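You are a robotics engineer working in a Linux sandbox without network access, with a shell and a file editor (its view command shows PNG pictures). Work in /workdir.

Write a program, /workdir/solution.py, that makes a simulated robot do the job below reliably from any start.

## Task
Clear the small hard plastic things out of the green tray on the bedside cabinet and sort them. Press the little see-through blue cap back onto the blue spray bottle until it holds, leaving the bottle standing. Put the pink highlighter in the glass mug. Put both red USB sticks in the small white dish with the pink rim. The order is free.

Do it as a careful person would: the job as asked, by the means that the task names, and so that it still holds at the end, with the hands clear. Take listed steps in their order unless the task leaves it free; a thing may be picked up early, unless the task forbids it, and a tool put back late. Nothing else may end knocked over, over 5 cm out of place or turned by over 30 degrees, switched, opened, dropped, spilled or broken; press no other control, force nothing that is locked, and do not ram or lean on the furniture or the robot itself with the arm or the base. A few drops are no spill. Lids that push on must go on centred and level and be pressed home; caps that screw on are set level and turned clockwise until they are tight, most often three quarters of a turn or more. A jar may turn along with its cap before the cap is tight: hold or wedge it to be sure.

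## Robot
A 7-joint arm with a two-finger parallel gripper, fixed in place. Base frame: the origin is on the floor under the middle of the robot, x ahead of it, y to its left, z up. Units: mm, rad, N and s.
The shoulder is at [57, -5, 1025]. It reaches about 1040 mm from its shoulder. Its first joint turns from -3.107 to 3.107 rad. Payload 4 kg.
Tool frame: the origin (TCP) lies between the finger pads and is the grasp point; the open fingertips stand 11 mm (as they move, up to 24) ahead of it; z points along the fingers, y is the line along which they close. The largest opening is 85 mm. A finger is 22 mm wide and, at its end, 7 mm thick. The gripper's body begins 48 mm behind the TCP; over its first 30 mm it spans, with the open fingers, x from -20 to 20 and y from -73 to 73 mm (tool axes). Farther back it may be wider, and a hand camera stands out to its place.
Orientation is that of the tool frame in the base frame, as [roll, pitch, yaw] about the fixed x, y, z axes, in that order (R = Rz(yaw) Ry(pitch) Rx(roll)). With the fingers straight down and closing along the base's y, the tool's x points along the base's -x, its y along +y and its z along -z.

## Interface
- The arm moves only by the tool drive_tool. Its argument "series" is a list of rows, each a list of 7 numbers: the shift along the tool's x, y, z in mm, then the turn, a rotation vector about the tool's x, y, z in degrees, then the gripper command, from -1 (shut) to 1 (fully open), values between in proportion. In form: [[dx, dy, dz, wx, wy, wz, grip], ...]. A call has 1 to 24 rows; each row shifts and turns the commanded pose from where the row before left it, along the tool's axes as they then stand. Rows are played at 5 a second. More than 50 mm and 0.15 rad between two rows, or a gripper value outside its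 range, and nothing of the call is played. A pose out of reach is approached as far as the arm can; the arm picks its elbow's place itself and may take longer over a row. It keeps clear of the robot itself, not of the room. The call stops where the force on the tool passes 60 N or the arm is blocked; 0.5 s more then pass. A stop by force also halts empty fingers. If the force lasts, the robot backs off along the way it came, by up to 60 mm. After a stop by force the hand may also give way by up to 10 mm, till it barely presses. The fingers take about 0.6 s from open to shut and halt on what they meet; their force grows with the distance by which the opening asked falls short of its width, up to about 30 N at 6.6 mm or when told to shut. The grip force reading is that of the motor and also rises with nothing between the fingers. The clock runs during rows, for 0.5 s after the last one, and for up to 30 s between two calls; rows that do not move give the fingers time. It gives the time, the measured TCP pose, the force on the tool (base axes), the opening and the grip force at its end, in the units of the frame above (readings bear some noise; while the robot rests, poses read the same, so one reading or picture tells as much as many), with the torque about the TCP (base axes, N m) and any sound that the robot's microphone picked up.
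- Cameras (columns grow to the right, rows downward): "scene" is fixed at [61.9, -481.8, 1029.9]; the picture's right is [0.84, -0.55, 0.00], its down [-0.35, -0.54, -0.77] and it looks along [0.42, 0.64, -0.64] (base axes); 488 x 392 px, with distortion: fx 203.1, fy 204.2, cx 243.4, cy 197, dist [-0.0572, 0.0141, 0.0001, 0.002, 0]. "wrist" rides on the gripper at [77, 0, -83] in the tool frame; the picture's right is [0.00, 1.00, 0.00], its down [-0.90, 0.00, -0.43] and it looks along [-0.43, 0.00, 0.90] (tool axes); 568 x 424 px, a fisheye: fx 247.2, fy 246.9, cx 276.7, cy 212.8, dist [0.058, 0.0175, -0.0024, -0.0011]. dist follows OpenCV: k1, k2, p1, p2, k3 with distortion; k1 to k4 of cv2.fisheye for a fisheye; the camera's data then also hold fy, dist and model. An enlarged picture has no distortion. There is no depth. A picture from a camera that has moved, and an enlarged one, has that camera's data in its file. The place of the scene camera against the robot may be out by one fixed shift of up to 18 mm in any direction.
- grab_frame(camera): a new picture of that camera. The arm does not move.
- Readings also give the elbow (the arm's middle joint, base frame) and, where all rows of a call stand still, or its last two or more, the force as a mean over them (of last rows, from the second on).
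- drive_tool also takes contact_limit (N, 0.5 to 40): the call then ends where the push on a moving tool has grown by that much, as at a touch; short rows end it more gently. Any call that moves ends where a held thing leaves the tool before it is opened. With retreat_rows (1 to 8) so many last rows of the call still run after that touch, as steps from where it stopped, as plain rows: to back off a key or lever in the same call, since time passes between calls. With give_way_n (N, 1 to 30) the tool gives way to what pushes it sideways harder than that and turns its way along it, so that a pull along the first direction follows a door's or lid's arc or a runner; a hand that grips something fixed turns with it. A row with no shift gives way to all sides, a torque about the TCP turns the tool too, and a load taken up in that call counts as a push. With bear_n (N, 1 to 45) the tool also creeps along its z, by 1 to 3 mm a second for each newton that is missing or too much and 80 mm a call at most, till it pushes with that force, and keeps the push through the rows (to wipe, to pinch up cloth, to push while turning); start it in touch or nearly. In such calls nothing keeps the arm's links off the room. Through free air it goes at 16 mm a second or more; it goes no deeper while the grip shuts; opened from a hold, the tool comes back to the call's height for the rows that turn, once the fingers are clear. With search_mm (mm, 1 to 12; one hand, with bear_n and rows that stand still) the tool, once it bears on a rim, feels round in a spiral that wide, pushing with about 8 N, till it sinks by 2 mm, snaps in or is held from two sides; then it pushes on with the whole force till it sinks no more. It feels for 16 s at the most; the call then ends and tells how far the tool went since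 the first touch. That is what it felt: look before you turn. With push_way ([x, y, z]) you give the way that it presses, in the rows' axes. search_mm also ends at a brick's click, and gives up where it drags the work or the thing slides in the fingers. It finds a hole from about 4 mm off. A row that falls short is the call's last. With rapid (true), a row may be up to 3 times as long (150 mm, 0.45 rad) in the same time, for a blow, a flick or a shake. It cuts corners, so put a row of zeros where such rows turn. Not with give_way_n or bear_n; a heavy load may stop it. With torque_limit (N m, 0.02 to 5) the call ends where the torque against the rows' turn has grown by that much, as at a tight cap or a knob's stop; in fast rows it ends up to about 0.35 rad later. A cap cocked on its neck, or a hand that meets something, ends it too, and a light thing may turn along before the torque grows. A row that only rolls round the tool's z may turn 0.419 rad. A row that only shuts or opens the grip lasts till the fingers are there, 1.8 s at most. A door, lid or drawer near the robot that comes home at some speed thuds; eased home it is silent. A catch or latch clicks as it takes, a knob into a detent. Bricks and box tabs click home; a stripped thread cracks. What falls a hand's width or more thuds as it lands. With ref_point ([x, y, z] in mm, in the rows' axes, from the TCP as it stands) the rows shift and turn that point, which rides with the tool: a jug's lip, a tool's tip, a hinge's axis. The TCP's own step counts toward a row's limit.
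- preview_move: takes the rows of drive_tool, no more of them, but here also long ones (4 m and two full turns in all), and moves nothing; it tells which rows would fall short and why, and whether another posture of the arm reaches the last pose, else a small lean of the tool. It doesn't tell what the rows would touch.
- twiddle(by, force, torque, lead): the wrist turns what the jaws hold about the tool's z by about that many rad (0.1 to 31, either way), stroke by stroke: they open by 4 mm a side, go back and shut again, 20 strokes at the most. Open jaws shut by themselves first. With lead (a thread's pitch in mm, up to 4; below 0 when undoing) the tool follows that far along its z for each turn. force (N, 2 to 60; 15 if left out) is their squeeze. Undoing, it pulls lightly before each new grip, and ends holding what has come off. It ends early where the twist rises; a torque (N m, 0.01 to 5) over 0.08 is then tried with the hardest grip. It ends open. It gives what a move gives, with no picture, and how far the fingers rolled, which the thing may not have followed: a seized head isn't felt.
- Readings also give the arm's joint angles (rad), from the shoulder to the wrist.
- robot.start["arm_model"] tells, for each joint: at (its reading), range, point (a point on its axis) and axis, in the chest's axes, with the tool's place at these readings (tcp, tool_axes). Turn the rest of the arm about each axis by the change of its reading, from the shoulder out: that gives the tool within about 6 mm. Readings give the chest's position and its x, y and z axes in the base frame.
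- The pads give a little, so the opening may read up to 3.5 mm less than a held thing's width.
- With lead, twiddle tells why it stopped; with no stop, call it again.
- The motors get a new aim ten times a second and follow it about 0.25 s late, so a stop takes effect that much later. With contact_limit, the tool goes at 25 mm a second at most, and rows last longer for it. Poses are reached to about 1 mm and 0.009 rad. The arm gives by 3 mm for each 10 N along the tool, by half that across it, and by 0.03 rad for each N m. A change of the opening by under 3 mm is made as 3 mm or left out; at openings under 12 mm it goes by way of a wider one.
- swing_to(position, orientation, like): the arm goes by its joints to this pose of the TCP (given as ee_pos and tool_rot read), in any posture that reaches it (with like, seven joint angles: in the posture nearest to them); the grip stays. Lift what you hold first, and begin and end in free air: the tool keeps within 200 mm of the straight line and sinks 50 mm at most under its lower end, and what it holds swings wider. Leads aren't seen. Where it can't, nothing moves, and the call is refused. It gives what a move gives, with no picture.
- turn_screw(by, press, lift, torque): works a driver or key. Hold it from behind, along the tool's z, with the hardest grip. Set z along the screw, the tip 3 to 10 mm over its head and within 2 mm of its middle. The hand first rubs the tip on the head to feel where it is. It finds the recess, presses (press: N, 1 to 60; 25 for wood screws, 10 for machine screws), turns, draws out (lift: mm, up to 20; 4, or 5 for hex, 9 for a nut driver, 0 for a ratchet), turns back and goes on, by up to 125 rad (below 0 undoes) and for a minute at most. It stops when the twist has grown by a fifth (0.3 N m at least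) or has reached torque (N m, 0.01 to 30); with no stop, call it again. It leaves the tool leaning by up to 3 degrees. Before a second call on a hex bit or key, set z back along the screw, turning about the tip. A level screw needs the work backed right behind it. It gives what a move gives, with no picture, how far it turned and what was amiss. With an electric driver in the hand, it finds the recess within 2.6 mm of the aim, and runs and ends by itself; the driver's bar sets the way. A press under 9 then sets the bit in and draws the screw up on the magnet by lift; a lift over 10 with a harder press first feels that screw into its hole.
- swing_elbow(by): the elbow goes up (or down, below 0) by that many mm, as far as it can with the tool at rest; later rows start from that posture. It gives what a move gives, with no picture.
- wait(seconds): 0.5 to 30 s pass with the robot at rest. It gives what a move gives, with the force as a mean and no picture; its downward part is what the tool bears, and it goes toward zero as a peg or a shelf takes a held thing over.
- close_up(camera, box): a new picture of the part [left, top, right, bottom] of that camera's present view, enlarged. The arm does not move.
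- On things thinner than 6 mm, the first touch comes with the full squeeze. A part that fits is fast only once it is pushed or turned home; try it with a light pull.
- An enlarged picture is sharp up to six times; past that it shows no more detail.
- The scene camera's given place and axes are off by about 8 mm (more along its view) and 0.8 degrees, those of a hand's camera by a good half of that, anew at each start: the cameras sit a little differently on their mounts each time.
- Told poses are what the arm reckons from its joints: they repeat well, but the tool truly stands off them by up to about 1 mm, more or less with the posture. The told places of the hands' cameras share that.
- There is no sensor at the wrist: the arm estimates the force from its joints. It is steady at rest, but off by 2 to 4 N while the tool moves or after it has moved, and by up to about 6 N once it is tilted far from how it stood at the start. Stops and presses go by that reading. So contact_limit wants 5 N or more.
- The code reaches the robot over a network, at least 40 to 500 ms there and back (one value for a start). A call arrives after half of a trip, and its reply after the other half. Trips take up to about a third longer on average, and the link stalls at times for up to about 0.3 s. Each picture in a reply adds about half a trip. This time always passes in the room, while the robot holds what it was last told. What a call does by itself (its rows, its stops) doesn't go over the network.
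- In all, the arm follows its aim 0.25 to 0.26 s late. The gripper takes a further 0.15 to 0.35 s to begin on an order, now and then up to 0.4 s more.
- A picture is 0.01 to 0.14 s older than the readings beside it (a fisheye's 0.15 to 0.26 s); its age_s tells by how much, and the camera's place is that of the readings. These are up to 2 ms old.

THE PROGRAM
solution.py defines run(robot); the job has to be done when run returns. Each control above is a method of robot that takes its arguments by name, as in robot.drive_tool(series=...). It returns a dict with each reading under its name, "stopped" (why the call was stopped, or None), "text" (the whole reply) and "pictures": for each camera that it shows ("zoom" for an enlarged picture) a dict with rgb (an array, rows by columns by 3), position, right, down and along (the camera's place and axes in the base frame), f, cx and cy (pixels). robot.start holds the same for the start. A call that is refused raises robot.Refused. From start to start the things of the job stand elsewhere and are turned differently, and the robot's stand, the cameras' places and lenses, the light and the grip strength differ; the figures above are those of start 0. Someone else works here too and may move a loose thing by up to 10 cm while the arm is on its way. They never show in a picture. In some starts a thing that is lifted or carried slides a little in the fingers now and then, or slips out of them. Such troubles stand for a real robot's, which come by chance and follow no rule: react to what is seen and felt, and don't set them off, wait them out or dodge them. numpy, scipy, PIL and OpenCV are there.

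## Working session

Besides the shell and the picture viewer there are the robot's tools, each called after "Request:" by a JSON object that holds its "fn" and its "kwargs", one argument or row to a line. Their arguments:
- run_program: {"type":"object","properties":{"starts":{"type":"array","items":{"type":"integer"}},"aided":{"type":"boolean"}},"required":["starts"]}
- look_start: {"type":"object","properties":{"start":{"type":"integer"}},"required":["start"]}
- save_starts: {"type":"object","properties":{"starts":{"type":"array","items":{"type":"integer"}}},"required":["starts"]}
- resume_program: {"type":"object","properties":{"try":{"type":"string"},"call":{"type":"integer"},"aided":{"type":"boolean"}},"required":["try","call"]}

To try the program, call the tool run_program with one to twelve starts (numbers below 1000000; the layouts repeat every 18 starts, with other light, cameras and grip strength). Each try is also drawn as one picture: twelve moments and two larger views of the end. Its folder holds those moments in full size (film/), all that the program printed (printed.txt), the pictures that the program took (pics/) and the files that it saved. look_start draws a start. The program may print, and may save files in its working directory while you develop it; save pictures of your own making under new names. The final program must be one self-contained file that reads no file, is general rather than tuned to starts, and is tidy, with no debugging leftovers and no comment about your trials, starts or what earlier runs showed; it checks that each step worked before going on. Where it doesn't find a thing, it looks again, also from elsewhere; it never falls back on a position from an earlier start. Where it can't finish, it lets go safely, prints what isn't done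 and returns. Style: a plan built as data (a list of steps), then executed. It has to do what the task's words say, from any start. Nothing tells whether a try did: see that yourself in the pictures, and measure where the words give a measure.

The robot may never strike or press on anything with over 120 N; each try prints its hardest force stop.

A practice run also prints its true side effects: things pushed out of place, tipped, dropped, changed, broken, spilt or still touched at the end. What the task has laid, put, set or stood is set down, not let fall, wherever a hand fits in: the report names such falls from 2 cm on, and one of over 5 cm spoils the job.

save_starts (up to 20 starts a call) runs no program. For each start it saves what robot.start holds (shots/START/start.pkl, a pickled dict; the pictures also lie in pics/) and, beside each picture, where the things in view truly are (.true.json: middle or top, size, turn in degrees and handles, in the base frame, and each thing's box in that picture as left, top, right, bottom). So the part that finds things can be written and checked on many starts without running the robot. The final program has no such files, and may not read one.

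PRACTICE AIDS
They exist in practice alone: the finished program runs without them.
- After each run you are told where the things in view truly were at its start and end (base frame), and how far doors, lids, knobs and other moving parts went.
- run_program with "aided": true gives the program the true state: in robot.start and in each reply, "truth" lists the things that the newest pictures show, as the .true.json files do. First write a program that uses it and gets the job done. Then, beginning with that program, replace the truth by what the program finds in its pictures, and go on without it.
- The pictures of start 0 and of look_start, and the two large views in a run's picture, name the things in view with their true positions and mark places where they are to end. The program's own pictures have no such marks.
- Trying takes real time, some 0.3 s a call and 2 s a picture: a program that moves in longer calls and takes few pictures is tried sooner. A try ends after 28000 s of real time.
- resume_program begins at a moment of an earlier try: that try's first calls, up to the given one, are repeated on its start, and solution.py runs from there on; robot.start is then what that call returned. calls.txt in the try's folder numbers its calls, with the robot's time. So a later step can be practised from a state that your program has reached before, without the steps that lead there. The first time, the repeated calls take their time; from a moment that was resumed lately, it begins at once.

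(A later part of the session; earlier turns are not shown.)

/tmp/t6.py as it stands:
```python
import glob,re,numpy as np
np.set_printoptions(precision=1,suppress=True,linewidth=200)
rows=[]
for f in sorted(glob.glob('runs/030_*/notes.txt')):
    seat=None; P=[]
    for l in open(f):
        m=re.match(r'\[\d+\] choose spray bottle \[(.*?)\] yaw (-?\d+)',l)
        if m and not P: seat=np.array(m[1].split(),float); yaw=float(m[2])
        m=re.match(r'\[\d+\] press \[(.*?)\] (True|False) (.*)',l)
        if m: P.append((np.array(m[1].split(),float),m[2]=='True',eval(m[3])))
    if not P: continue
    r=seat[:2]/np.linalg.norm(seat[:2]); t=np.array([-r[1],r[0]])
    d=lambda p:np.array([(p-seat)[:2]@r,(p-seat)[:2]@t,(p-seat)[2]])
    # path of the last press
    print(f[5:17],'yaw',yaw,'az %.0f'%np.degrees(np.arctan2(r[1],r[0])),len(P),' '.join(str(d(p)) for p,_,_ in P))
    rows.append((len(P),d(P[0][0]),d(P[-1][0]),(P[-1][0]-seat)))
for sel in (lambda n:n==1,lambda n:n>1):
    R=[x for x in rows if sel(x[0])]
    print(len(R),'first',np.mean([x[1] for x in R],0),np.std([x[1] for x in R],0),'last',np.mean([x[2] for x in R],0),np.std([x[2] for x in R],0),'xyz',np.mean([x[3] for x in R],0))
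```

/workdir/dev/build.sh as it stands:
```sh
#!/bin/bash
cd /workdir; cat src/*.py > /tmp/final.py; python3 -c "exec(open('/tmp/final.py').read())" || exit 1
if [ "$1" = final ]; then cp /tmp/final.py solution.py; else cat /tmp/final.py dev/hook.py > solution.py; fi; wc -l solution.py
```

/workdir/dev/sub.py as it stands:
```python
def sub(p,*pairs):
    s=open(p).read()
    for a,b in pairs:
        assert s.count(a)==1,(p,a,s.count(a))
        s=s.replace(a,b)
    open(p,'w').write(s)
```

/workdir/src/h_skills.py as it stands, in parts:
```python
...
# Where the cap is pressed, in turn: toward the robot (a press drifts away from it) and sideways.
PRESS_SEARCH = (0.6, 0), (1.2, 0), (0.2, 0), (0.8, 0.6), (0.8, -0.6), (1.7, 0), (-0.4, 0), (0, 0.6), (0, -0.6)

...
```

Request:
{"fn": "run_program", "kwargs": {
  "starts": [37,40,34,20,38,118,110,112,114,120],
  "aided": true
}}

```text
start 37: the program ran to its end; ended at 332 s after 196 calls; force stops 0; side effects: none; picture: runs/031_start37/film.png
truly, at the start (base frame, mm): blue spray bottle middle [710.0, 209.0, 555.0], turned 55.0 degrees; highlighter middle [697.0, -131.0, 484.0], turned -45.0 degrees; glass mug middle [763.0, 140.0, 516.0], turned 45.0 degrees; usb stick middle [693.0, -170.0, 480.0], turned -45.0 degrees; trinket dish middle [529.0, -10.0, 484.0], turned -138.0 degrees; usb stick middle [720.0, -115.0, 480.0], turned -45.0 degrees
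truly, at the end (base frame, mm): blue spray bottle middle [711.0, 209.0, 555.0], turned 55.0 degrees; highlighter middle [760.0, 138.0, 536.0], turned -136.0 degrees; glass mug middle [763.0, 140.0, 516.0], turned 45.0 degrees; usb stick middle [540.0, 2.0, 487.0], turned -43.0 degrees; trinket dish middle [528.0, -8.0, 484.0], turned -139.0 degrees; usb stick middle [520.0, -16.0, 484.0], turned -52.0 degrees; spray cap middle [711.0, 209.0, 649.0], turned -45.0 degrees; blue spray button middle [711.0, 209.0, 650.0], slid to -0.0 (shut 0.0, open 5.0); lotion pump middle [673.0, 250.0, 613.0], slid to -0.0 (shut 0.0, open 6.0); lotion pump bottle middle [674.0, 250.0, 537.0], turned -115.0 degrees; bedside charger middle [629.0, 203.0, 485.0], turned -155.0 degrees; bedside wide usb plug middle [648.0, 162.0, 486.0], turned -155.0 degrees; hair tie crimp middle [843.0, 31.0, 532.0], turned -44.0 degrees; bedside charging cable middle [717.0, 19.0, 474.0]; hair tie middle [857.0, 18.0, 532.0]; wipes lid middle [878.0, -1.0, 528.0], turned to -0.0 degrees (shut 0.0, open 150.0)
truly, parts that move: blue spray button slides from 0 (shut) to 5 (open) mm: -0 at the start, -0 to -0 on the way, -0 at the end; lotion pump slides from 0 (shut) to 6 (open) mm: -0 at the start, -0 to -0 on the way, -0 at the end; bedside socket switch turns from -5 (shut) to 5 (open) degrees: 5 at the start, 5 to 5 on the way, 5 at the end; clipper lever turns from 0 (shut) to 40 (open) degrees: -0 at the start, -0 to -0 on the way, -0 at the end; wipes lid turns from 0 (shut) to 150 (open) degrees: -0 at the start, -0 to -0 on the way, -0 at the end; upper inner bedside drawer slides from 0 (shut) to 226 (open) mm: 0 at the start, 0 to 0 on the way, 0 at the end
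Setback: the highlighter slipped out of the fingers.
All done.

start 40: the program ran to its end; ended at 304 s after 164 calls; force stops 0; side effects: none; picture: runs/031_start40/film.png
truly, at the start (base frame, mm): blue spray bottle middle [639.0, 280.0, 555.0], turned 55.0 degrees; highlighter middle [626.0, -60.0, 484.0], turned -45.0 degrees; glass mug middle [692.0, 211.0, 516.0], turned 45.0 degrees; usb stick middle [622.0, -99.0, 480.0], turned -45.0 degrees; trinket dish middle [421.0, 141.0, 484.0], turned 148.0 degrees; usb stick middle [649.0, -44.0, 480.0], turned -45.0 degrees; blue spray button middle [639.0, 280.0, 650.0], slid to -0.0 (shut 0.0, open 5.0); hair tie middle [786.0, 88.0, 532.0]; small tray middle [643.0, -78.0, 484.0], turned -45.0 degrees; bedside charging cable middle [647.0, 90.0, 474.0]; wipes lid middle [808.0, 69.0, 528.0], turned to -0.0 degrees (shut 0.0, open 150.0); spray cap middle [682.0, -117.0, 489.0], turned -45.0 degrees; bedside phone plug middle [715.0, -27.0, 475.0], turned 45.0 degrees; lotion pump middle [602.0, 321.0, 613.0], slid to -0.0 (shut 0.0, open 6.0); clipper lever middle [736.0, 51.0, 480.0], turned to -0.0 degrees (shut 0.0, open 40.0); nail clipper middle [737.0, 51.0, 476.0], turned -42.0 degrees
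truly, at the end (base frame, mm): blue spray bottle middle [639.0, 280.0, 555.0], turned 55.0 degrees; highlighter middle [690.0, 209.0, 537.0], turned -135.0 degrees; glass mug middle [692.0, 211.0, 516.0], turned 45.0 degrees; usb stick middle [411.0, 129.0, 487.0], turned -45.0 degrees; trinket dish middle [420.0, 141.0, 484.0], turned 148.0 degrees; usb stick middle [430.0, 148.0, 484.0], turned -46.0 degrees; spray cap middle [639.0, 280.0, 649.0], turned -16.0 degrees; blue spray button middle [639.0, 280.0, 650.0], slid to -0.0 (shut 0.0, open 5.0); lotion pump middle [602.0, 321.0, 613.0], slid to -0.0 (shut 0.0, open 6.0); lotion pump bottle middle [603.0, 320.0, 537.0], turned -115.0 degrees; bedside charger middle [558.0, 274.0, 485.0], turned -155.0 degrees; bedside wide usb plug middle [577.0, 233.0, 486.0], turned -155.0 degrees; hair tie crimp middle [772.0, 102.0, 532.0], turned -44.0 degrees; bedside charging cable middle [647.0, 90.0, 474.0]; hair tie middle [786.0, 88.0, 532.0]; wipes lid middle [808.0, 69.0, 528.0], turned to -0.0 degrees (shut 0.0, open 150.0)
truly, parts that move: blue spray button slides from 0 (shut) to 5 (open) mm: -0 at the start, -0 to -0 on the way, -0 at the end; wipes lid turns from 0 (shut) to 150 (open) degrees: -0 at the start, -0 to -0 on the way, -0 at the end; lotion pump slides from 0 (shut) to 6 (open) mm: -0 at the start, -0 to -0 on the way, -0 at the end; clipper lever turns from 0 (shut) to 40 (open) degrees: -0 at the start, -0 to -0 on the way, -0 at the end; upper inner bedside drawer slides from 0 (shut) to 226 (open) mm: 0 at the start, 0 to 0 on the way, 0 at the end
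All done.

start 34: the program ran to its end; ended at 292 s after 161 calls; force stops 0; side effects: none; picture: runs/031_start34/film.png
truly, at the start (base frame, mm): blue spray bottle middle [639.0, 280.0, 555.0], turned 55.0 degrees; highlighter middle [626.0, -60.0, 484.0], turned -45.0 degrees; glass mug middle [692.0, 211.0, 516.0], turned 45.0 degrees; usb stick middle [622.0, -99.0, 480.0], turned -45.0 degrees; trinket dish middle [483.0, 60.0, 484.0], turned -171.0 degrees; usb stick middle [649.0, -44.0, 480.0], turned -45.0 degrees; spray cap middle [682.0, -117.0, 489.0], turned -45.0 degrees; small tray middle [643.0, -78.0, 484.0], turned -45.0 degrees
truly, at the end (base frame, mm): blue spray bottle middle [640.0, 280.0, 555.0], turned 55.0 degrees; highlighter middle [688.0, 209.0, 536.0], turned -128.0 degrees; glass mug middle [692.0, 211.0, 516.0], turned 45.0 degrees; usb stick middle [474.0, 47.0, 486.0], turned -48.0 degrees; trinket dish middle [483.0, 60.0, 484.0], turned -171.0 degrees; usb stick middle [491.0, 69.0, 484.0], turned -43.0 degrees; spray cap middle [640.0, 280.0, 649.0], turned -17.0 degrees; blue spray button middle [640.0, 280.0, 650.0], slid to -0.0 (shut 0.0, open 5.0); lotion pump middle [602.0, 321.0, 613.0], slid to -0.0 (shut 0.0, open 6.0); lotion pump bottle middle [603.0, 320.0, 537.0], turned -115.0 degrees; bedside charger middle [558.0, 274.0, 485.0], turned -155.0 degrees; bedside wide usb plug middle [577.0, 233.0, 486.0], turned -155.0 degrees; hair tie crimp middle [772.0, 102.0, 532.0], turned -44.0 degrees; bedside charging cable middle [647.0, 90.0, 474.0]; hair tie middle [786.0, 88.0, 532.0]; wipes lid middle [808.0, 69.0, 528.0], turned to -0.0 degrees (shut 0.0, open 150.0)
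truly, parts that move: blue spray button slides from 0 (shut) to 5 (open) mm: -0 at the start, -0 to -0 on the way, -0 at the end; lotion pump slides from 0 (shut) to 6 (open) mm: -0 at the start, -0 to -0 on the way, -0 at the end; clipper lever turns from 0 (shut) to 40 (open) degrees: -0 at the start, -0 to -0 on the way, -0 at the end; wipes lid turns from 0 (shut) to 150 (open) degrees: -0 at the start, -0 to -0 on the way, -0 at the end; upper inner bedside drawer slides from 0 (shut) to 226 (open) mm: 0 at the start, 0 to 0 on the way, 0 at the end
All done.

start 20: the program ran to its end; ended at 314 s after 174 calls; force stops 0; side effects: none; picture: runs/031_start20/film.png
truly, at the start (base frame, mm): blue spray bottle middle [674.0, 245.0, 555.0], turned 55.0 degrees; highlighter middle [661.0, -95.0, 484.0], turned -45.0 degrees; glass mug middle [727.0, 176.0, 516.0], turned 45.0 degrees; usb stick middle [658.0, -134.0, 480.0], turned -45.0 degrees; trinket dish middle [432.0, 86.0, 484.0], turned -50.0 degrees; usb stick middle [685.0, -79.0, 480.0], turned -45.0 degrees; blue spray button middle [674.0, 245.0, 650.0], slid to -0.0 (shut 0.0, open 5.0); lotion pump middle [638.0, 286.0, 613.0], slid to -0.0 (shut 0.0, open 6.0); bedside wide usb plug middle [612.0, 198.0, 486.0], turned -155.0 degrees; bedside charging cable middle [682.0, 55.0, 474.0]; small tray middle [679.0, -113.0, 484.0], turned -45.0 degrees; bedside charger middle [593.0, 239.0, 485.0], turned -155.0 degrees; lotion pump bottle middle [638.0, 285.0, 537.0], turned -115.0 degrees
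truly, at the end (base frame, mm): blue spray bottle middle [674.0, 245.0, 555.0], turned 55.0 degrees; highlighter middle [723.0, 172.0, 535.0], turned 44.0 degrees; glass mug middle [727.0, 176.0, 516.0], turned 45.0 degrees; usb stick middle [421.0, 73.0, 487.0], turned -47.0 degrees; trinket dish middle [431.0, 86.0, 484.0], turned -50.0 degrees; usb stick middle [441.0, 94.0, 484.0], turned -48.0 degrees; spray cap middle [674.0, 245.0, 649.0], turned -45.0 degrees; blue spray button middle [674.0, 245.0, 650.0], slid to -0.0 (shut 0.0, open 5.0); lotion pump middle [638.0, 286.0, 613.0], slid to -0.0 (shut 0.0, open 6.0); lotion pump bottle middle [638.0, 285.0, 537.0], turned -115.0 degrees; bedside charger middle [593.0, 239.0, 485.0], turned -155.0 degrees; bedside wide usb plug middle [612.0, 198.0, 486.0], turned -155.0 degrees; hair tie crimp middle [808.0, 67.0, 532.0], turned -44.0 degrees; bedside charging cable middle [682.0, 55.0, 474.0]; hair tie middle [822.0, 53.0, 532.0]; wipes lid middle [843.0, 34.0, 528.0], turned to -0.0 degrees (shut 0.0, open 150.0)
truly, parts that move: blue spray button slides from 0 (shut) to 5 (open) mm: -0 at the start, -0 to -0 on the way, -0 at the end; lotion pump slides from 0 (shut) to 6 (open) mm: -0 at the start, -0 to -0 on the way, -0 at the end; clipper lever turns from 0 (shut) to 40 (open) degrees: -0 at the start, -0 to -0 on the way, -0 at the end; wipes lid turns from 0 (shut) to 150 (open) degrees: -0 at the start, -0 to -0 on the way, -0 at the end; upper inner bedside drawer slides from 0 (shut) to 226 (open) mm: 0 at the start, 0 to 0 on the way, 0 at the end
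Setback: the highlighter slipped out of the fingers.
All done.

start 38: the program ran to its end; ended at 356 s after 164 calls; force stops 0; side effects: none; picture: runs/031_start38/film.png
truly, at the start (base frame, mm): blue spray bottle middle [675.0, 245.0, 555.0], turned 55.0 degrees; highlighter middle [661.0, -95.0, 484.0], turned -45.0 degrees; glass mug middle [727.0, 176.0, 516.0], turned 45.0 degrees; usb stick middle [658.0, -134.0, 480.0], turned -45.0 degrees; trinket dish middle [432.0, 86.0, 484.0], turned -50.0 degrees; usb stick middle [684.0, -79.0, 480.0], turned -45.0 degrees; small tray middle [679.0, -113.0, 484.0], turned -45.0 degrees; spray cap middle [718.0, -152.0, 489.0], turned -45.0 degrees; bedside phone plug middle [751.0, -62.0, 475.0], turned 45.0 degrees; bedside charging cable middle [682.0, 55.0, 474.0]; clipper lever middle [772.0, 16.0, 480.0], turned to -0.0 degrees (shut 0.0, open 40.0); nail clipper middle [772.0, 16.0, 476.0], turned -42.0 degrees; blue spray button middle [675.0, 245.0, 650.0], slid to -0.0 (shut 0.0, open 5.0)
truly, at the end (base frame, mm): blue spray bottle middle [675.0, 245.0, 555.0], turned 55.0 degrees; highlighter middle [724.0, 173.0, 536.0], turned -135.0 degrees; glass mug middle [727.0, 176.0, 516.0], turned 45.0 degrees; usb stick middle [424.0, 77.0, 484.0], turned -39.0 degrees; trinket dish middle [430.0, 86.0, 484.0], turned -50.0 degrees; usb stick middle [442.0, 95.0, 487.0], turned -43.0 degrees; spray cap middle [675.0, 245.0, 649.0], turned -30.0 degrees; blue spray button middle [675.0, 245.0, 650.0], slid to -0.0 (shut 0.0, open 5.0); lotion pump middle [638.0, 285.0, 613.0], slid to -0.0 (shut 0.0, open 6.0); lotion pump bottle middle [639.0, 285.0, 537.0], turned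 -115.0 degrees; bedside charger middle [593.0, 239.0, 485.0], turned -155.0 degrees; bedside wide usb plug middle [612.0, 197.0, 486.0], turned -155.0 degrees; hair tie crimp middle [808.0, 66.0, 532.0], turned -44.0 degrees; bedside charging cable middle [682.0, 55.0, 474.0]; hair tie middle [822.0, 53.0, 532.0]; wipes lid middle [843.0, 34.0, 528.0], turned to -0.0 degrees (shut 0.0, open 150.0)
truly, parts that move: clipper lever turns from 0 (shut) to 40 (open) degrees: -0 at the start, -0 to -0 on the way, -0 at the end; blue spray button slides from 0 (shut) to 5 (open) mm: -0 at the start, -0 to -0 on the way, -0 at the end; lotion pump slides from 0 (shut) to 6 (open) mm: -0 at the start, -0 to -0 on the way, -0 at the end; wipes lid turns from 0 (shut) to 150 (open) degrees: -0 at the start, -0 to -0 on the way, -0 at the end; upper inner bedside drawer slides from 0 (shut) to 226 (open) mm: 0 at the start, 0 to 0 on the way, 0 at the end
Setback: the USB stick is no longer where it was.
All done.

start 118: the program ran to its end; ended at 268 s after 152 calls; force stops 0; side effects: none; picture: runs/031_start118/film.png
truly, at the start (base frame, mm): blue spray bottle middle [639.0, 210.0, 555.0], turned 55.0 degrees; highlighter middle [626.0, -131.0, 484.0], turned -45.0 degrees; glass mug middle [685.0, 120.0, 516.0], turned 135.0 degrees; usb stick middle [622.0, -169.0, 480.0], turned -45.0 degrees; trinket dish middle [465.0, 14.0, 484.0], turned 32.0 degrees; usb stick middle [649.0, -114.0, 480.0], turned -45.0 degrees; blue spray button middle [639.0, 210.0, 650.0], slid to -0.0 (shut 0.0, open 5.0); lotion pump middle [602.0, 250.0, 613.0], slid to -0.0 (shut 0.0, open 6.0); bedside wide usb plug middle [577.0, 162.0, 486.0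], turned -155.0 degrees; lotion pump bottle middle [603.0, 250.0, 537.0], turned -115.0 degrees; bedside charging cable middle [647.0, 19.0, 474.0]; bedside charger middle [558.0, 203.0, 485.0], turned -155.0 degrees; hair tie middle [786.0, 18.0, 532.0]; clipper lever middle [736.0, -19.0, 480.0], turned to -0.0 degrees (shut 0.0, open 40.0); wipes lid middle [808.0, -1.0, 528.0], turned to -0.0 degrees (shut 0.0, open 150.0); nail clipper middle [737.0, -20.0, 476.0], turned -42.0 degrees
truly, at the end (base frame, mm): blue spray bottle middle [639.0, 209.0, 555.0], turned 55.0 degrees; highlighter middle [707.0, 117.0, 536.0], turned -134.0 degrees; glass mug middle [685.0, 119.0, 516.0], turned 135.0 degrees; usb stick middle [451.0, 5.0, 487.0], turned -63.0 degrees; trinket dish middle [463.0, 14.0, 484.0], turned 32.0 degrees; usb stick middle [472.0, 21.0, 484.0], turned -47.0 degrees; spray cap middle [639.0, 209.0, 649.0], turned -15.0 degrees; blue spray button middle [639.0, 209.0, 650.0], slid to -0.0 (shut 0.0, open 5.0); lotion pump middle [602.0, 250.0, 613.0], slid to -0.0 (shut 0.0, open 6.0); lotion pump bottle middle [603.0, 250.0, 537.0], turned -115.0 degrees; bedside charger middle [558.0, 203.0, 485.0], turned -155.0 degrees; bedside wide usb plug middle [577.0, 162.0, 486.0], turned -155.0 degrees; hair tie crimp middle [772.0, 31.0, 532.0], turned -44.0 degrees; bedside charging cable middle [647.0, 19.0, 474.0]; hair tie middle [786.0, 18.0, 532.0]; wipes lid middle [808.0, -1.0, 528.0], turned to -0.0 degrees (shut 0.0, open 150.0)
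truly, parts that move: blue spray button slides from 0 (shut) to 5 (open) mm: -0 at the start, -0 to -0 on the way, -0 at the end; lotion pump slides from 0 (shut) to 6 (open) mm: -0 at the start, -0 to -0 on the way, -0 at the end; clipper lever turns from 0 (shut) to 40 (open) degrees: -0 at the start, -0 to -0 on the way, -0 at the end; wipes lid turns from 0 (shut) to 150 (open) degrees: -0 at the start, -0 to -0 on the way, -0 at the end; upper inner bedside drawer slides from 0 (shut) to 226 (open) mm: 0 at the start, 0 to 0 on the way, 0 at the end
All done.

start 110: the program ran to its end; ended at 295 s after 157 calls; force stops 0; side effects: none; picture: runs/031_start110/film.png
truly, at the start (base frame, mm): blue spray bottle middle [674.0, 245.0, 555.0], turned 55.0 degrees; highlighter middle [661.0, -95.0, 484.0], turned -45.0 degrees; glass mug middle [727.0, 176.0, 516.0], turned 45.0 degrees; usb stick middle [658.0, -134.0, 480.0], turned -45.0 degrees; trinket dish middle [432.0, 86.0, 484.0], turned -50.0 degrees; usb stick middle [685.0, -79.0, 480.0], turned -45.0 degrees; spray cap middle [718.0, -152.0, 489.0], turned -45.0 degrees; small tray middle [679.0, -113.0, 484.0], turned -45.0 degrees; bedside phone plug middle [751.0, -62.0, 475.0], turned 45.0 degrees; bedside charging cable middle [682.0, 55.0, 474.0]; hair tie middle [822.0, 53.0, 532.0]; clipper lever middle [772.0, 16.0, 480.0], turned to -0.0 degrees (shut 0.0, open 40.0)
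truly, at the end (base frame, mm): blue spray bottle middle [675.0, 245.0, 555.0], turned 55.0 degrees; highlighter middle [724.0, 173.0, 536.0], turned -136.0 degrees; glass mug middle [727.0, 176.0, 516.0], turned 45.0 degrees; usb stick middle [421.0, 74.0, 488.0], turned -45.0 degrees; trinket dish middle [432.0, 86.0, 484.0], turned -51.0 degrees; usb stick middle [441.0, 94.0, 484.0], turned -45.0 degrees; spray cap middle [675.0, 245.0, 649.0], turned -15.0 degrees; blue spray button middle [675.0, 245.0, 650.0], slid to -0.0 (shut 0.0, open 5.0); lotion pump middle [638.0, 286.0, 613.0], slid to -0.0 (shut 0.0, open 6.0); lotion pump bottle middle [638.0, 285.0, 537.0], turned -115.0 degrees; bedside charger middle [593.0, 239.0, 485.0], turned -155.0 degrees; bedside wide usb plug middle [612.0, 198.0, 486.0], turned -155.0 degrees; hair tie crimp middle [808.0, 67.0, 532.0], turned -44.0 degrees; bedside charging cable middle [682.0, 55.0, 474.0]; hair tie middle [822.0, 53.0, 532.0]; wipes lid middle [843.0, 34.0, 528.0], turned to -0.0 degrees (shut 0.0, open 150.0)
truly, parts that move: clipper lever turns from 0 (shut) to 40 (open) degrees: -0 at the start, -0 to -0 on the way, -0 at the end; blue spray button slides from 0 (shut) to 5 (open) mm: -0 at the start, -0 to -0 on the way, -0 at the end; lotion pump slides from 0 (shut) to 6 (open) mm: -0 at the start, -0 to -0 on the way, -0 at the end; wipes lid turns from 0 (shut) to 150 (open) degrees: -0 at the start, -0 to -0 on the way, -0 at the end; upper inner bedside drawer slides from 0 (shut) to 226 (open) mm: 0 at the start, 0 to 0 on the way, 0 at the end
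All done.

start 112: the program ran to its end; ended at 304 s after 151 calls; force stops 0; side effects: none; picture: runs/031_start112/film.png
truly, at the start (base frame, mm): blue spray bottle middle [639.0, 280.0, 555.0], turned 55.0 degrees; highlighter middle [626.0, -60.0, 484.0], turned -45.0 degrees; glass mug middle [692.0, 211.0, 516.0], turned 45.0 degrees; usb stick middle [622.0, -99.0, 480.0], turned -45.0 degrees; trinket dish middle [421.0, 141.0, 484.0], turned 148.0 degrees; usb stick middle [649.0, -44.0, 480.0], turned -45.0 degrees; small tray middle [643.0, -78.0, 484.0], turned -45.0 degrees
truly, at the end (base frame, mm): blue spray bottle middle [638.0, 280.0, 555.0], turned 55.0 degrees; highlighter middle [689.0, 209.0, 536.0], turned -136.0 degrees; glass mug middle [692.0, 211.0, 516.0], turned 45.0 degrees; usb stick middle [411.0, 135.0, 484.0], turned -62.0 degrees; trinket dish middle [421.0, 143.0, 484.0], turned 148.0 degrees; usb stick middle [432.0, 151.0, 486.0], turned -47.0 degrees; spray cap middle [638.0, 280.0, 649.0], turned -19.0 degrees; blue spray button middle [638.0, 280.0, 650.0], slid to -0.0 (shut 0.0, open 5.0); lotion pump middle [602.0, 321.0, 613.0], slid to -0.0 (shut 0.0, open 6.0); lotion pump bottle middle [603.0, 321.0, 537.0], turned -115.0 degrees; bedside charger middle [558.0, 274.0, 485.0], turned -155.0 degrees; bedside wide usb plug middle [577.0, 233.0, 486.0], turned -155.0 degrees; hair tie crimp middle [772.0, 102.0, 532.0], turned -44.0 degrees; bedside charging cable middle [647.0, 90.0, 474.0]; hair tie middle [786.0, 89.0, 532.0]; wipes lid middle [808.0, 70.0, 528.0], turned to -0.0 degrees (shut 0.0, open 150.0)
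truly, parts that move: blue spray button slides from 0 (shut) to 5 (open) mm: -0 at the start, -0 to -0 on the way, -0 at the end; lotion pump slides from 0 (shut) to 6 (open) mm: -0 at the start, -0 to -0 on the way, -0 at the end; clipper lever turns from 0 (shut) to 40 (open) degrees: -0 at the start, -0 to -0 on the way, -0 at the end; wipes lid turns from 0 (shut) to 150 (open) degrees: -0 at the start, -0 to -0 on the way, -0 at the end; upper inner bedside drawer slides from 0 (shut) to 226 (open) mm: 0 at the start, 0 to 0 on the way, 0 at the end
All done.

start 114: the program ran to its end; ended at 295 s after 171 calls; force stops 0; side effects: none; picture: runs/031_start114/film.png
truly, at the start (base frame, mm): blue spray bottle middle [724.0, 207.0, 555.0], turned -131.0 degrees; highlighter middle [697.0, -131.0, 484.0], turned -45.0 degrees; glass mug middle [762.0, 141.0, 516.0], turned -135.0 degrees; usb stick middle [693.0, -169.0, 480.0], turned -45.0 degrees; trinket dish middle [500.0, 56.0, 484.0], turned -143.0 degrees; usb stick middle [720.0, -114.0, 480.0], turned -45.0 degrees; blue spray button middle [724.0, 207.0, 650.0], slid to -0.0 (shut 0.0, open 5.0); lotion pump middle [673.0, 250.0, 613.0], slid to -0.0 (shut 0.0, open 6.0); bedside socket switch middle [515.0, 422.0, 1046.0], turned to 5.0 degrees (shut -5.0, open 5.0); lotion pump bottle middle [674.0, 250.0, 537.0], turned -115.0 degrees; bedside charger middle [629.0, 203.0, 485.0], turned -155.0 degrees; bedside wide usb plug middle [648.0, 162.0, 486.0], turned -155.0 degrees; bedside charging cable middle [717.0, 19.0, 474.0]
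truly, at the end (base frame, mm): blue spray bottle middle [723.0, 206.0, 555.0], turned -132.0 degrees; highlighter middle [777.0, 169.0, 536.0], turned -109.0 degrees; glass mug middle [762.0, 141.0, 516.0], turned -135.0 degrees; usb stick middle [492.0, 50.0, 484.0], turned -47.0 degrees; trinket dish middle [500.0, 58.0, 484.0], turned -144.0 degrees; usb stick middle [510.0, 63.0, 484.0], turned -57.0 degrees; spray cap middle [723.0, 206.0, 649.0], turned -15.0 degrees; blue spray button middle [723.0, 206.0, 650.0], slid to -0.0 (shut 0.0, open 5.0); lotion pump middle [673.0, 250.0, 613.0], slid to -0.0 (shut 0.0, open 6.0); lotion pump bottle middle [674.0, 250.0, 537.0], turned -115.0 degrees; bedside charger middle [629.0, 203.0, 485.0], turned -155.0 degrees; bedside wide usb plug middle [648.0, 162.0, 486.0], turned -155.0 degrees; hair tie crimp middle [843.0, 31.0, 532.0], turned -44.0 degrees; hair tie middle [857.0, 18.0, 532.0]; bedside charging cable middle [717.0, 19.0, 474.0]; wipes lid middle [878.0, -1.0, 528.0], turned to -0.0 degrees (shut 0.0, open 150.0)
truly, parts that move: blue spray button slides from 0 (shut) to 5 (open) mm: -0 at the start, -0 to -0 on the way, -0 at the end; lotion pump slides from 0 (shut) to 6 (open) mm: -0 at the start, -0 to -0 on the way, -0 at the end; bedside socket switch turns from -5 (shut) to 5 (open) degrees: 5 at the start, 5 to 5 on the way, 5 at the end; clipper lever turns from 0 (shut) to 40 (open) degrees: -0 at the start, -0 to -0 on the way, -0 at the end; wipes lid turns from 0 (shut) to 150 (open) degrees: -0 at the start, -0 to -0 on the way, -0 at the end; upper inner bedside drawer slides from 0 (shut) to 226 (open) mm: 0 at the start, 0 to 0 on the way, 0 at the end
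Setback: the USB stick is no longer where it was.
All done.

start 120: the program ran to its end; ended at 274 s after 148 calls; force stops 0; side effects: none; picture: runs/031_start120/film.png
truly, at the start (base frame, mm): blue spray bottle middle [639.0, 280.0, 555.0], turned 55.0 degrees; highlighter middle [626.0, -60.0, 484.0], turned -45.0 degrees; glass mug middle [692.0, 211.0, 516.0], turned 45.0 degrees; usb stick middle [622.0, -99.0, 480.0], turned -45.0 degrees; trinket dish middle [463.0, 98.0, 484.0], turned -55.0 degrees; usb stick middle [649.0, -44.0, 480.0], turned -45.0 degrees; blue spray button middle [639.0, 280.0, 650.0], slid to -0.0 (shut 0.0, open 5.0); lotion pump middle [602.0, 321.0, 613.0], slid to -0.0 (shut 0.0, open 6.0); bedside charging cable middle [647.0, 90.0, 474.0]; bedside wide usb plug middle [577.0, 233.0, 486.0], turned -155.0 degrees; lotion pump bottle middle [603.0, 321.0, 537.0], turned -115.0 degrees; bedside charger middle [558.0, 274.0, 485.0], turned -155.0 degrees; hair tie middle [786.0, 89.0, 532.0]; small tray middle [643.0, -78.0, 484.0], turned -45.0 degrees; clipper lever middle [736.0, 52.0, 480.0], turned to -0.0 degrees (shut 0.0, open 40.0); wipes lid middle [808.0, 70.0, 528.0], turned to -0.0 degrees (shut 0.0, open 150.0)
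truly, at the end (base frame, mm): blue spray bottle middle [639.0, 280.0, 555.0], turned 55.0 degrees; highlighter middle [689.0, 208.0, 536.0], turned -137.0 degrees; glass mug middle [692.0, 211.0, 516.0], turned 45.0 degrees; usb stick middle [449.0, 90.0, 487.0], turned -62.0 degrees; trinket dish middle [462.0, 100.0, 484.0], turned -55.0 degrees; usb stick middle [471.0, 108.0, 484.0], turned -48.0 degrees; spray cap middle [639.0, 280.0, 649.0], turned -30.0 degrees; blue spray button middle [639.0, 280.0, 650.0], slid to -0.0 (shut 0.0, open 5.0); lotion pump middle [602.0, 321.0, 613.0], slid to -0.0 (shut 0.0, open 6.0); lotion pump bottle middle [603.0, 321.0, 537.0], turned -115.0 degrees; bedside charger middle [558.0, 274.0, 485.0], turned -155.0 degrees; bedside wide usb plug middle [577.0, 233.0, 486.0], turned -155.0 degrees; hair tie crimp middle [772.0, 102.0, 532.0], turned -44.0 degrees; bedside charging cable middle [647.0, 90.0, 474.0]; hair tie middle [786.0, 89.0, 532.0]; wipes lid middle [808.0, 70.0, 528.0], turned to -0.0 degrees (shut 0.0, open 150.0)
truly, parts that move: blue spray button slides from 0 (shut) to 5 (open) mm: -0 at the start, -0 to -0 on the way, -0 at the end; lotion pump slides from 0 (shut) to 6 (open) mm: -0 at the start, -0 to -0 on the way, -0 at the end; clipper lever turns from 0 (shut) to 40 (open) degrees: -0 at the start, -0 to -0 on the way, -0 at the end; wipes lid turns from 0 (shut) to 150 (open) degrees: -0 at the start, -0 to -0 on the way, -0 at the end; upper inner bedside drawer slides from 0 (shut) to 226 (open) mm: 0 at the start, 0 to 0 on the way, 0 at the end
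All done.
```

```bash
cd /workdir && sed -i 's/030_\*/031_*/' /tmp/t6.py && python3 /tmp/t6.py
```

```text
031_start110 yaw 225.0 az 20 1 [ 0.1  0.2 -0.4]
031_start112 yaw 225.0 az 24 1 [-0.  -0.3 -0.4]
031_start114 yaw 225.0 az 16 1 [-0.8  0.6 -0.6]
031_start118 yaw 225.0 az 18 1 [-0.  -0.4 -0.7]
031_start120 yaw 225.0 az 23 1 [-0.3  0.3 -0.4]
031_start20/ yaw 225.0 az 20 1 [-0.  -0.3 -0.8]
031_start34/ yaw 225.0 az 24 2 [0.7 0.2 3.1] [-0.5 -0.3 -0.1]
031_start37/ yaw 225.0 az 16 4 [ 1.  -0.1  3.4] [ 0.8 -0.   3.3] [ 1.1 -0.6  3.2] [-0.  -0.5 -0.1]
031_start38/ yaw 225.0 az 20 1 [-0.2 -0.  -0.2]
031_start40/ yaw 225.0 az 23 2 [ 1.  -0.3  3.1] [-0.5  0.4 -0.4]
7 first [-0.2 -0.  -0.5] [0.3 0.4 0.2] last [-0.2 -0.  -0.5] [0.3 0.4 0.2] xyz [-0.2 -0.1 -0.5]
3 first [ 0.9 -0.1  3.2] [0.1 0.2 0.1] last [-0.3 -0.1 -0.2] [0.2 0.4 0.1] xyz [-0.3 -0.3 -0.2]
```

```bash
cd /workdir && python3 - <<'E'
import sys; sys.path.insert(0,'dev')
from sub import sub
sub('src/h_skills.py',
 ("PRESS_SEARCH = (0.6, 0), (1.2, 0), (0.2, 0), (0.8, 0.6), (0.8, -0.6), (1.7, 0), (-0.4, 0), (0, 0.6), (0, -0.6)",
  "PRESS_SEARCH = (0.9, 0), (1.4, 0), (0.4, 0), (1.8, 0), (1, 0.6), (1, -0.6), (-0.2, 0), (0.3, 0.6), (0.3, -0.6)"))
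E
bash dev/build.sh final && cp solution.py dev/final_v3.py && awk 'length>120' solution.py | wc -l && python3 -m pyflakes solution.py 2>&1 | head; grep -n "open(\|pickle\|truth\|start [0-9]" solution.py | grep -v "arm.open\|self.open\|def open"
```

```text
1321 solution.py
0
python3.13: No module named pyflakes
```

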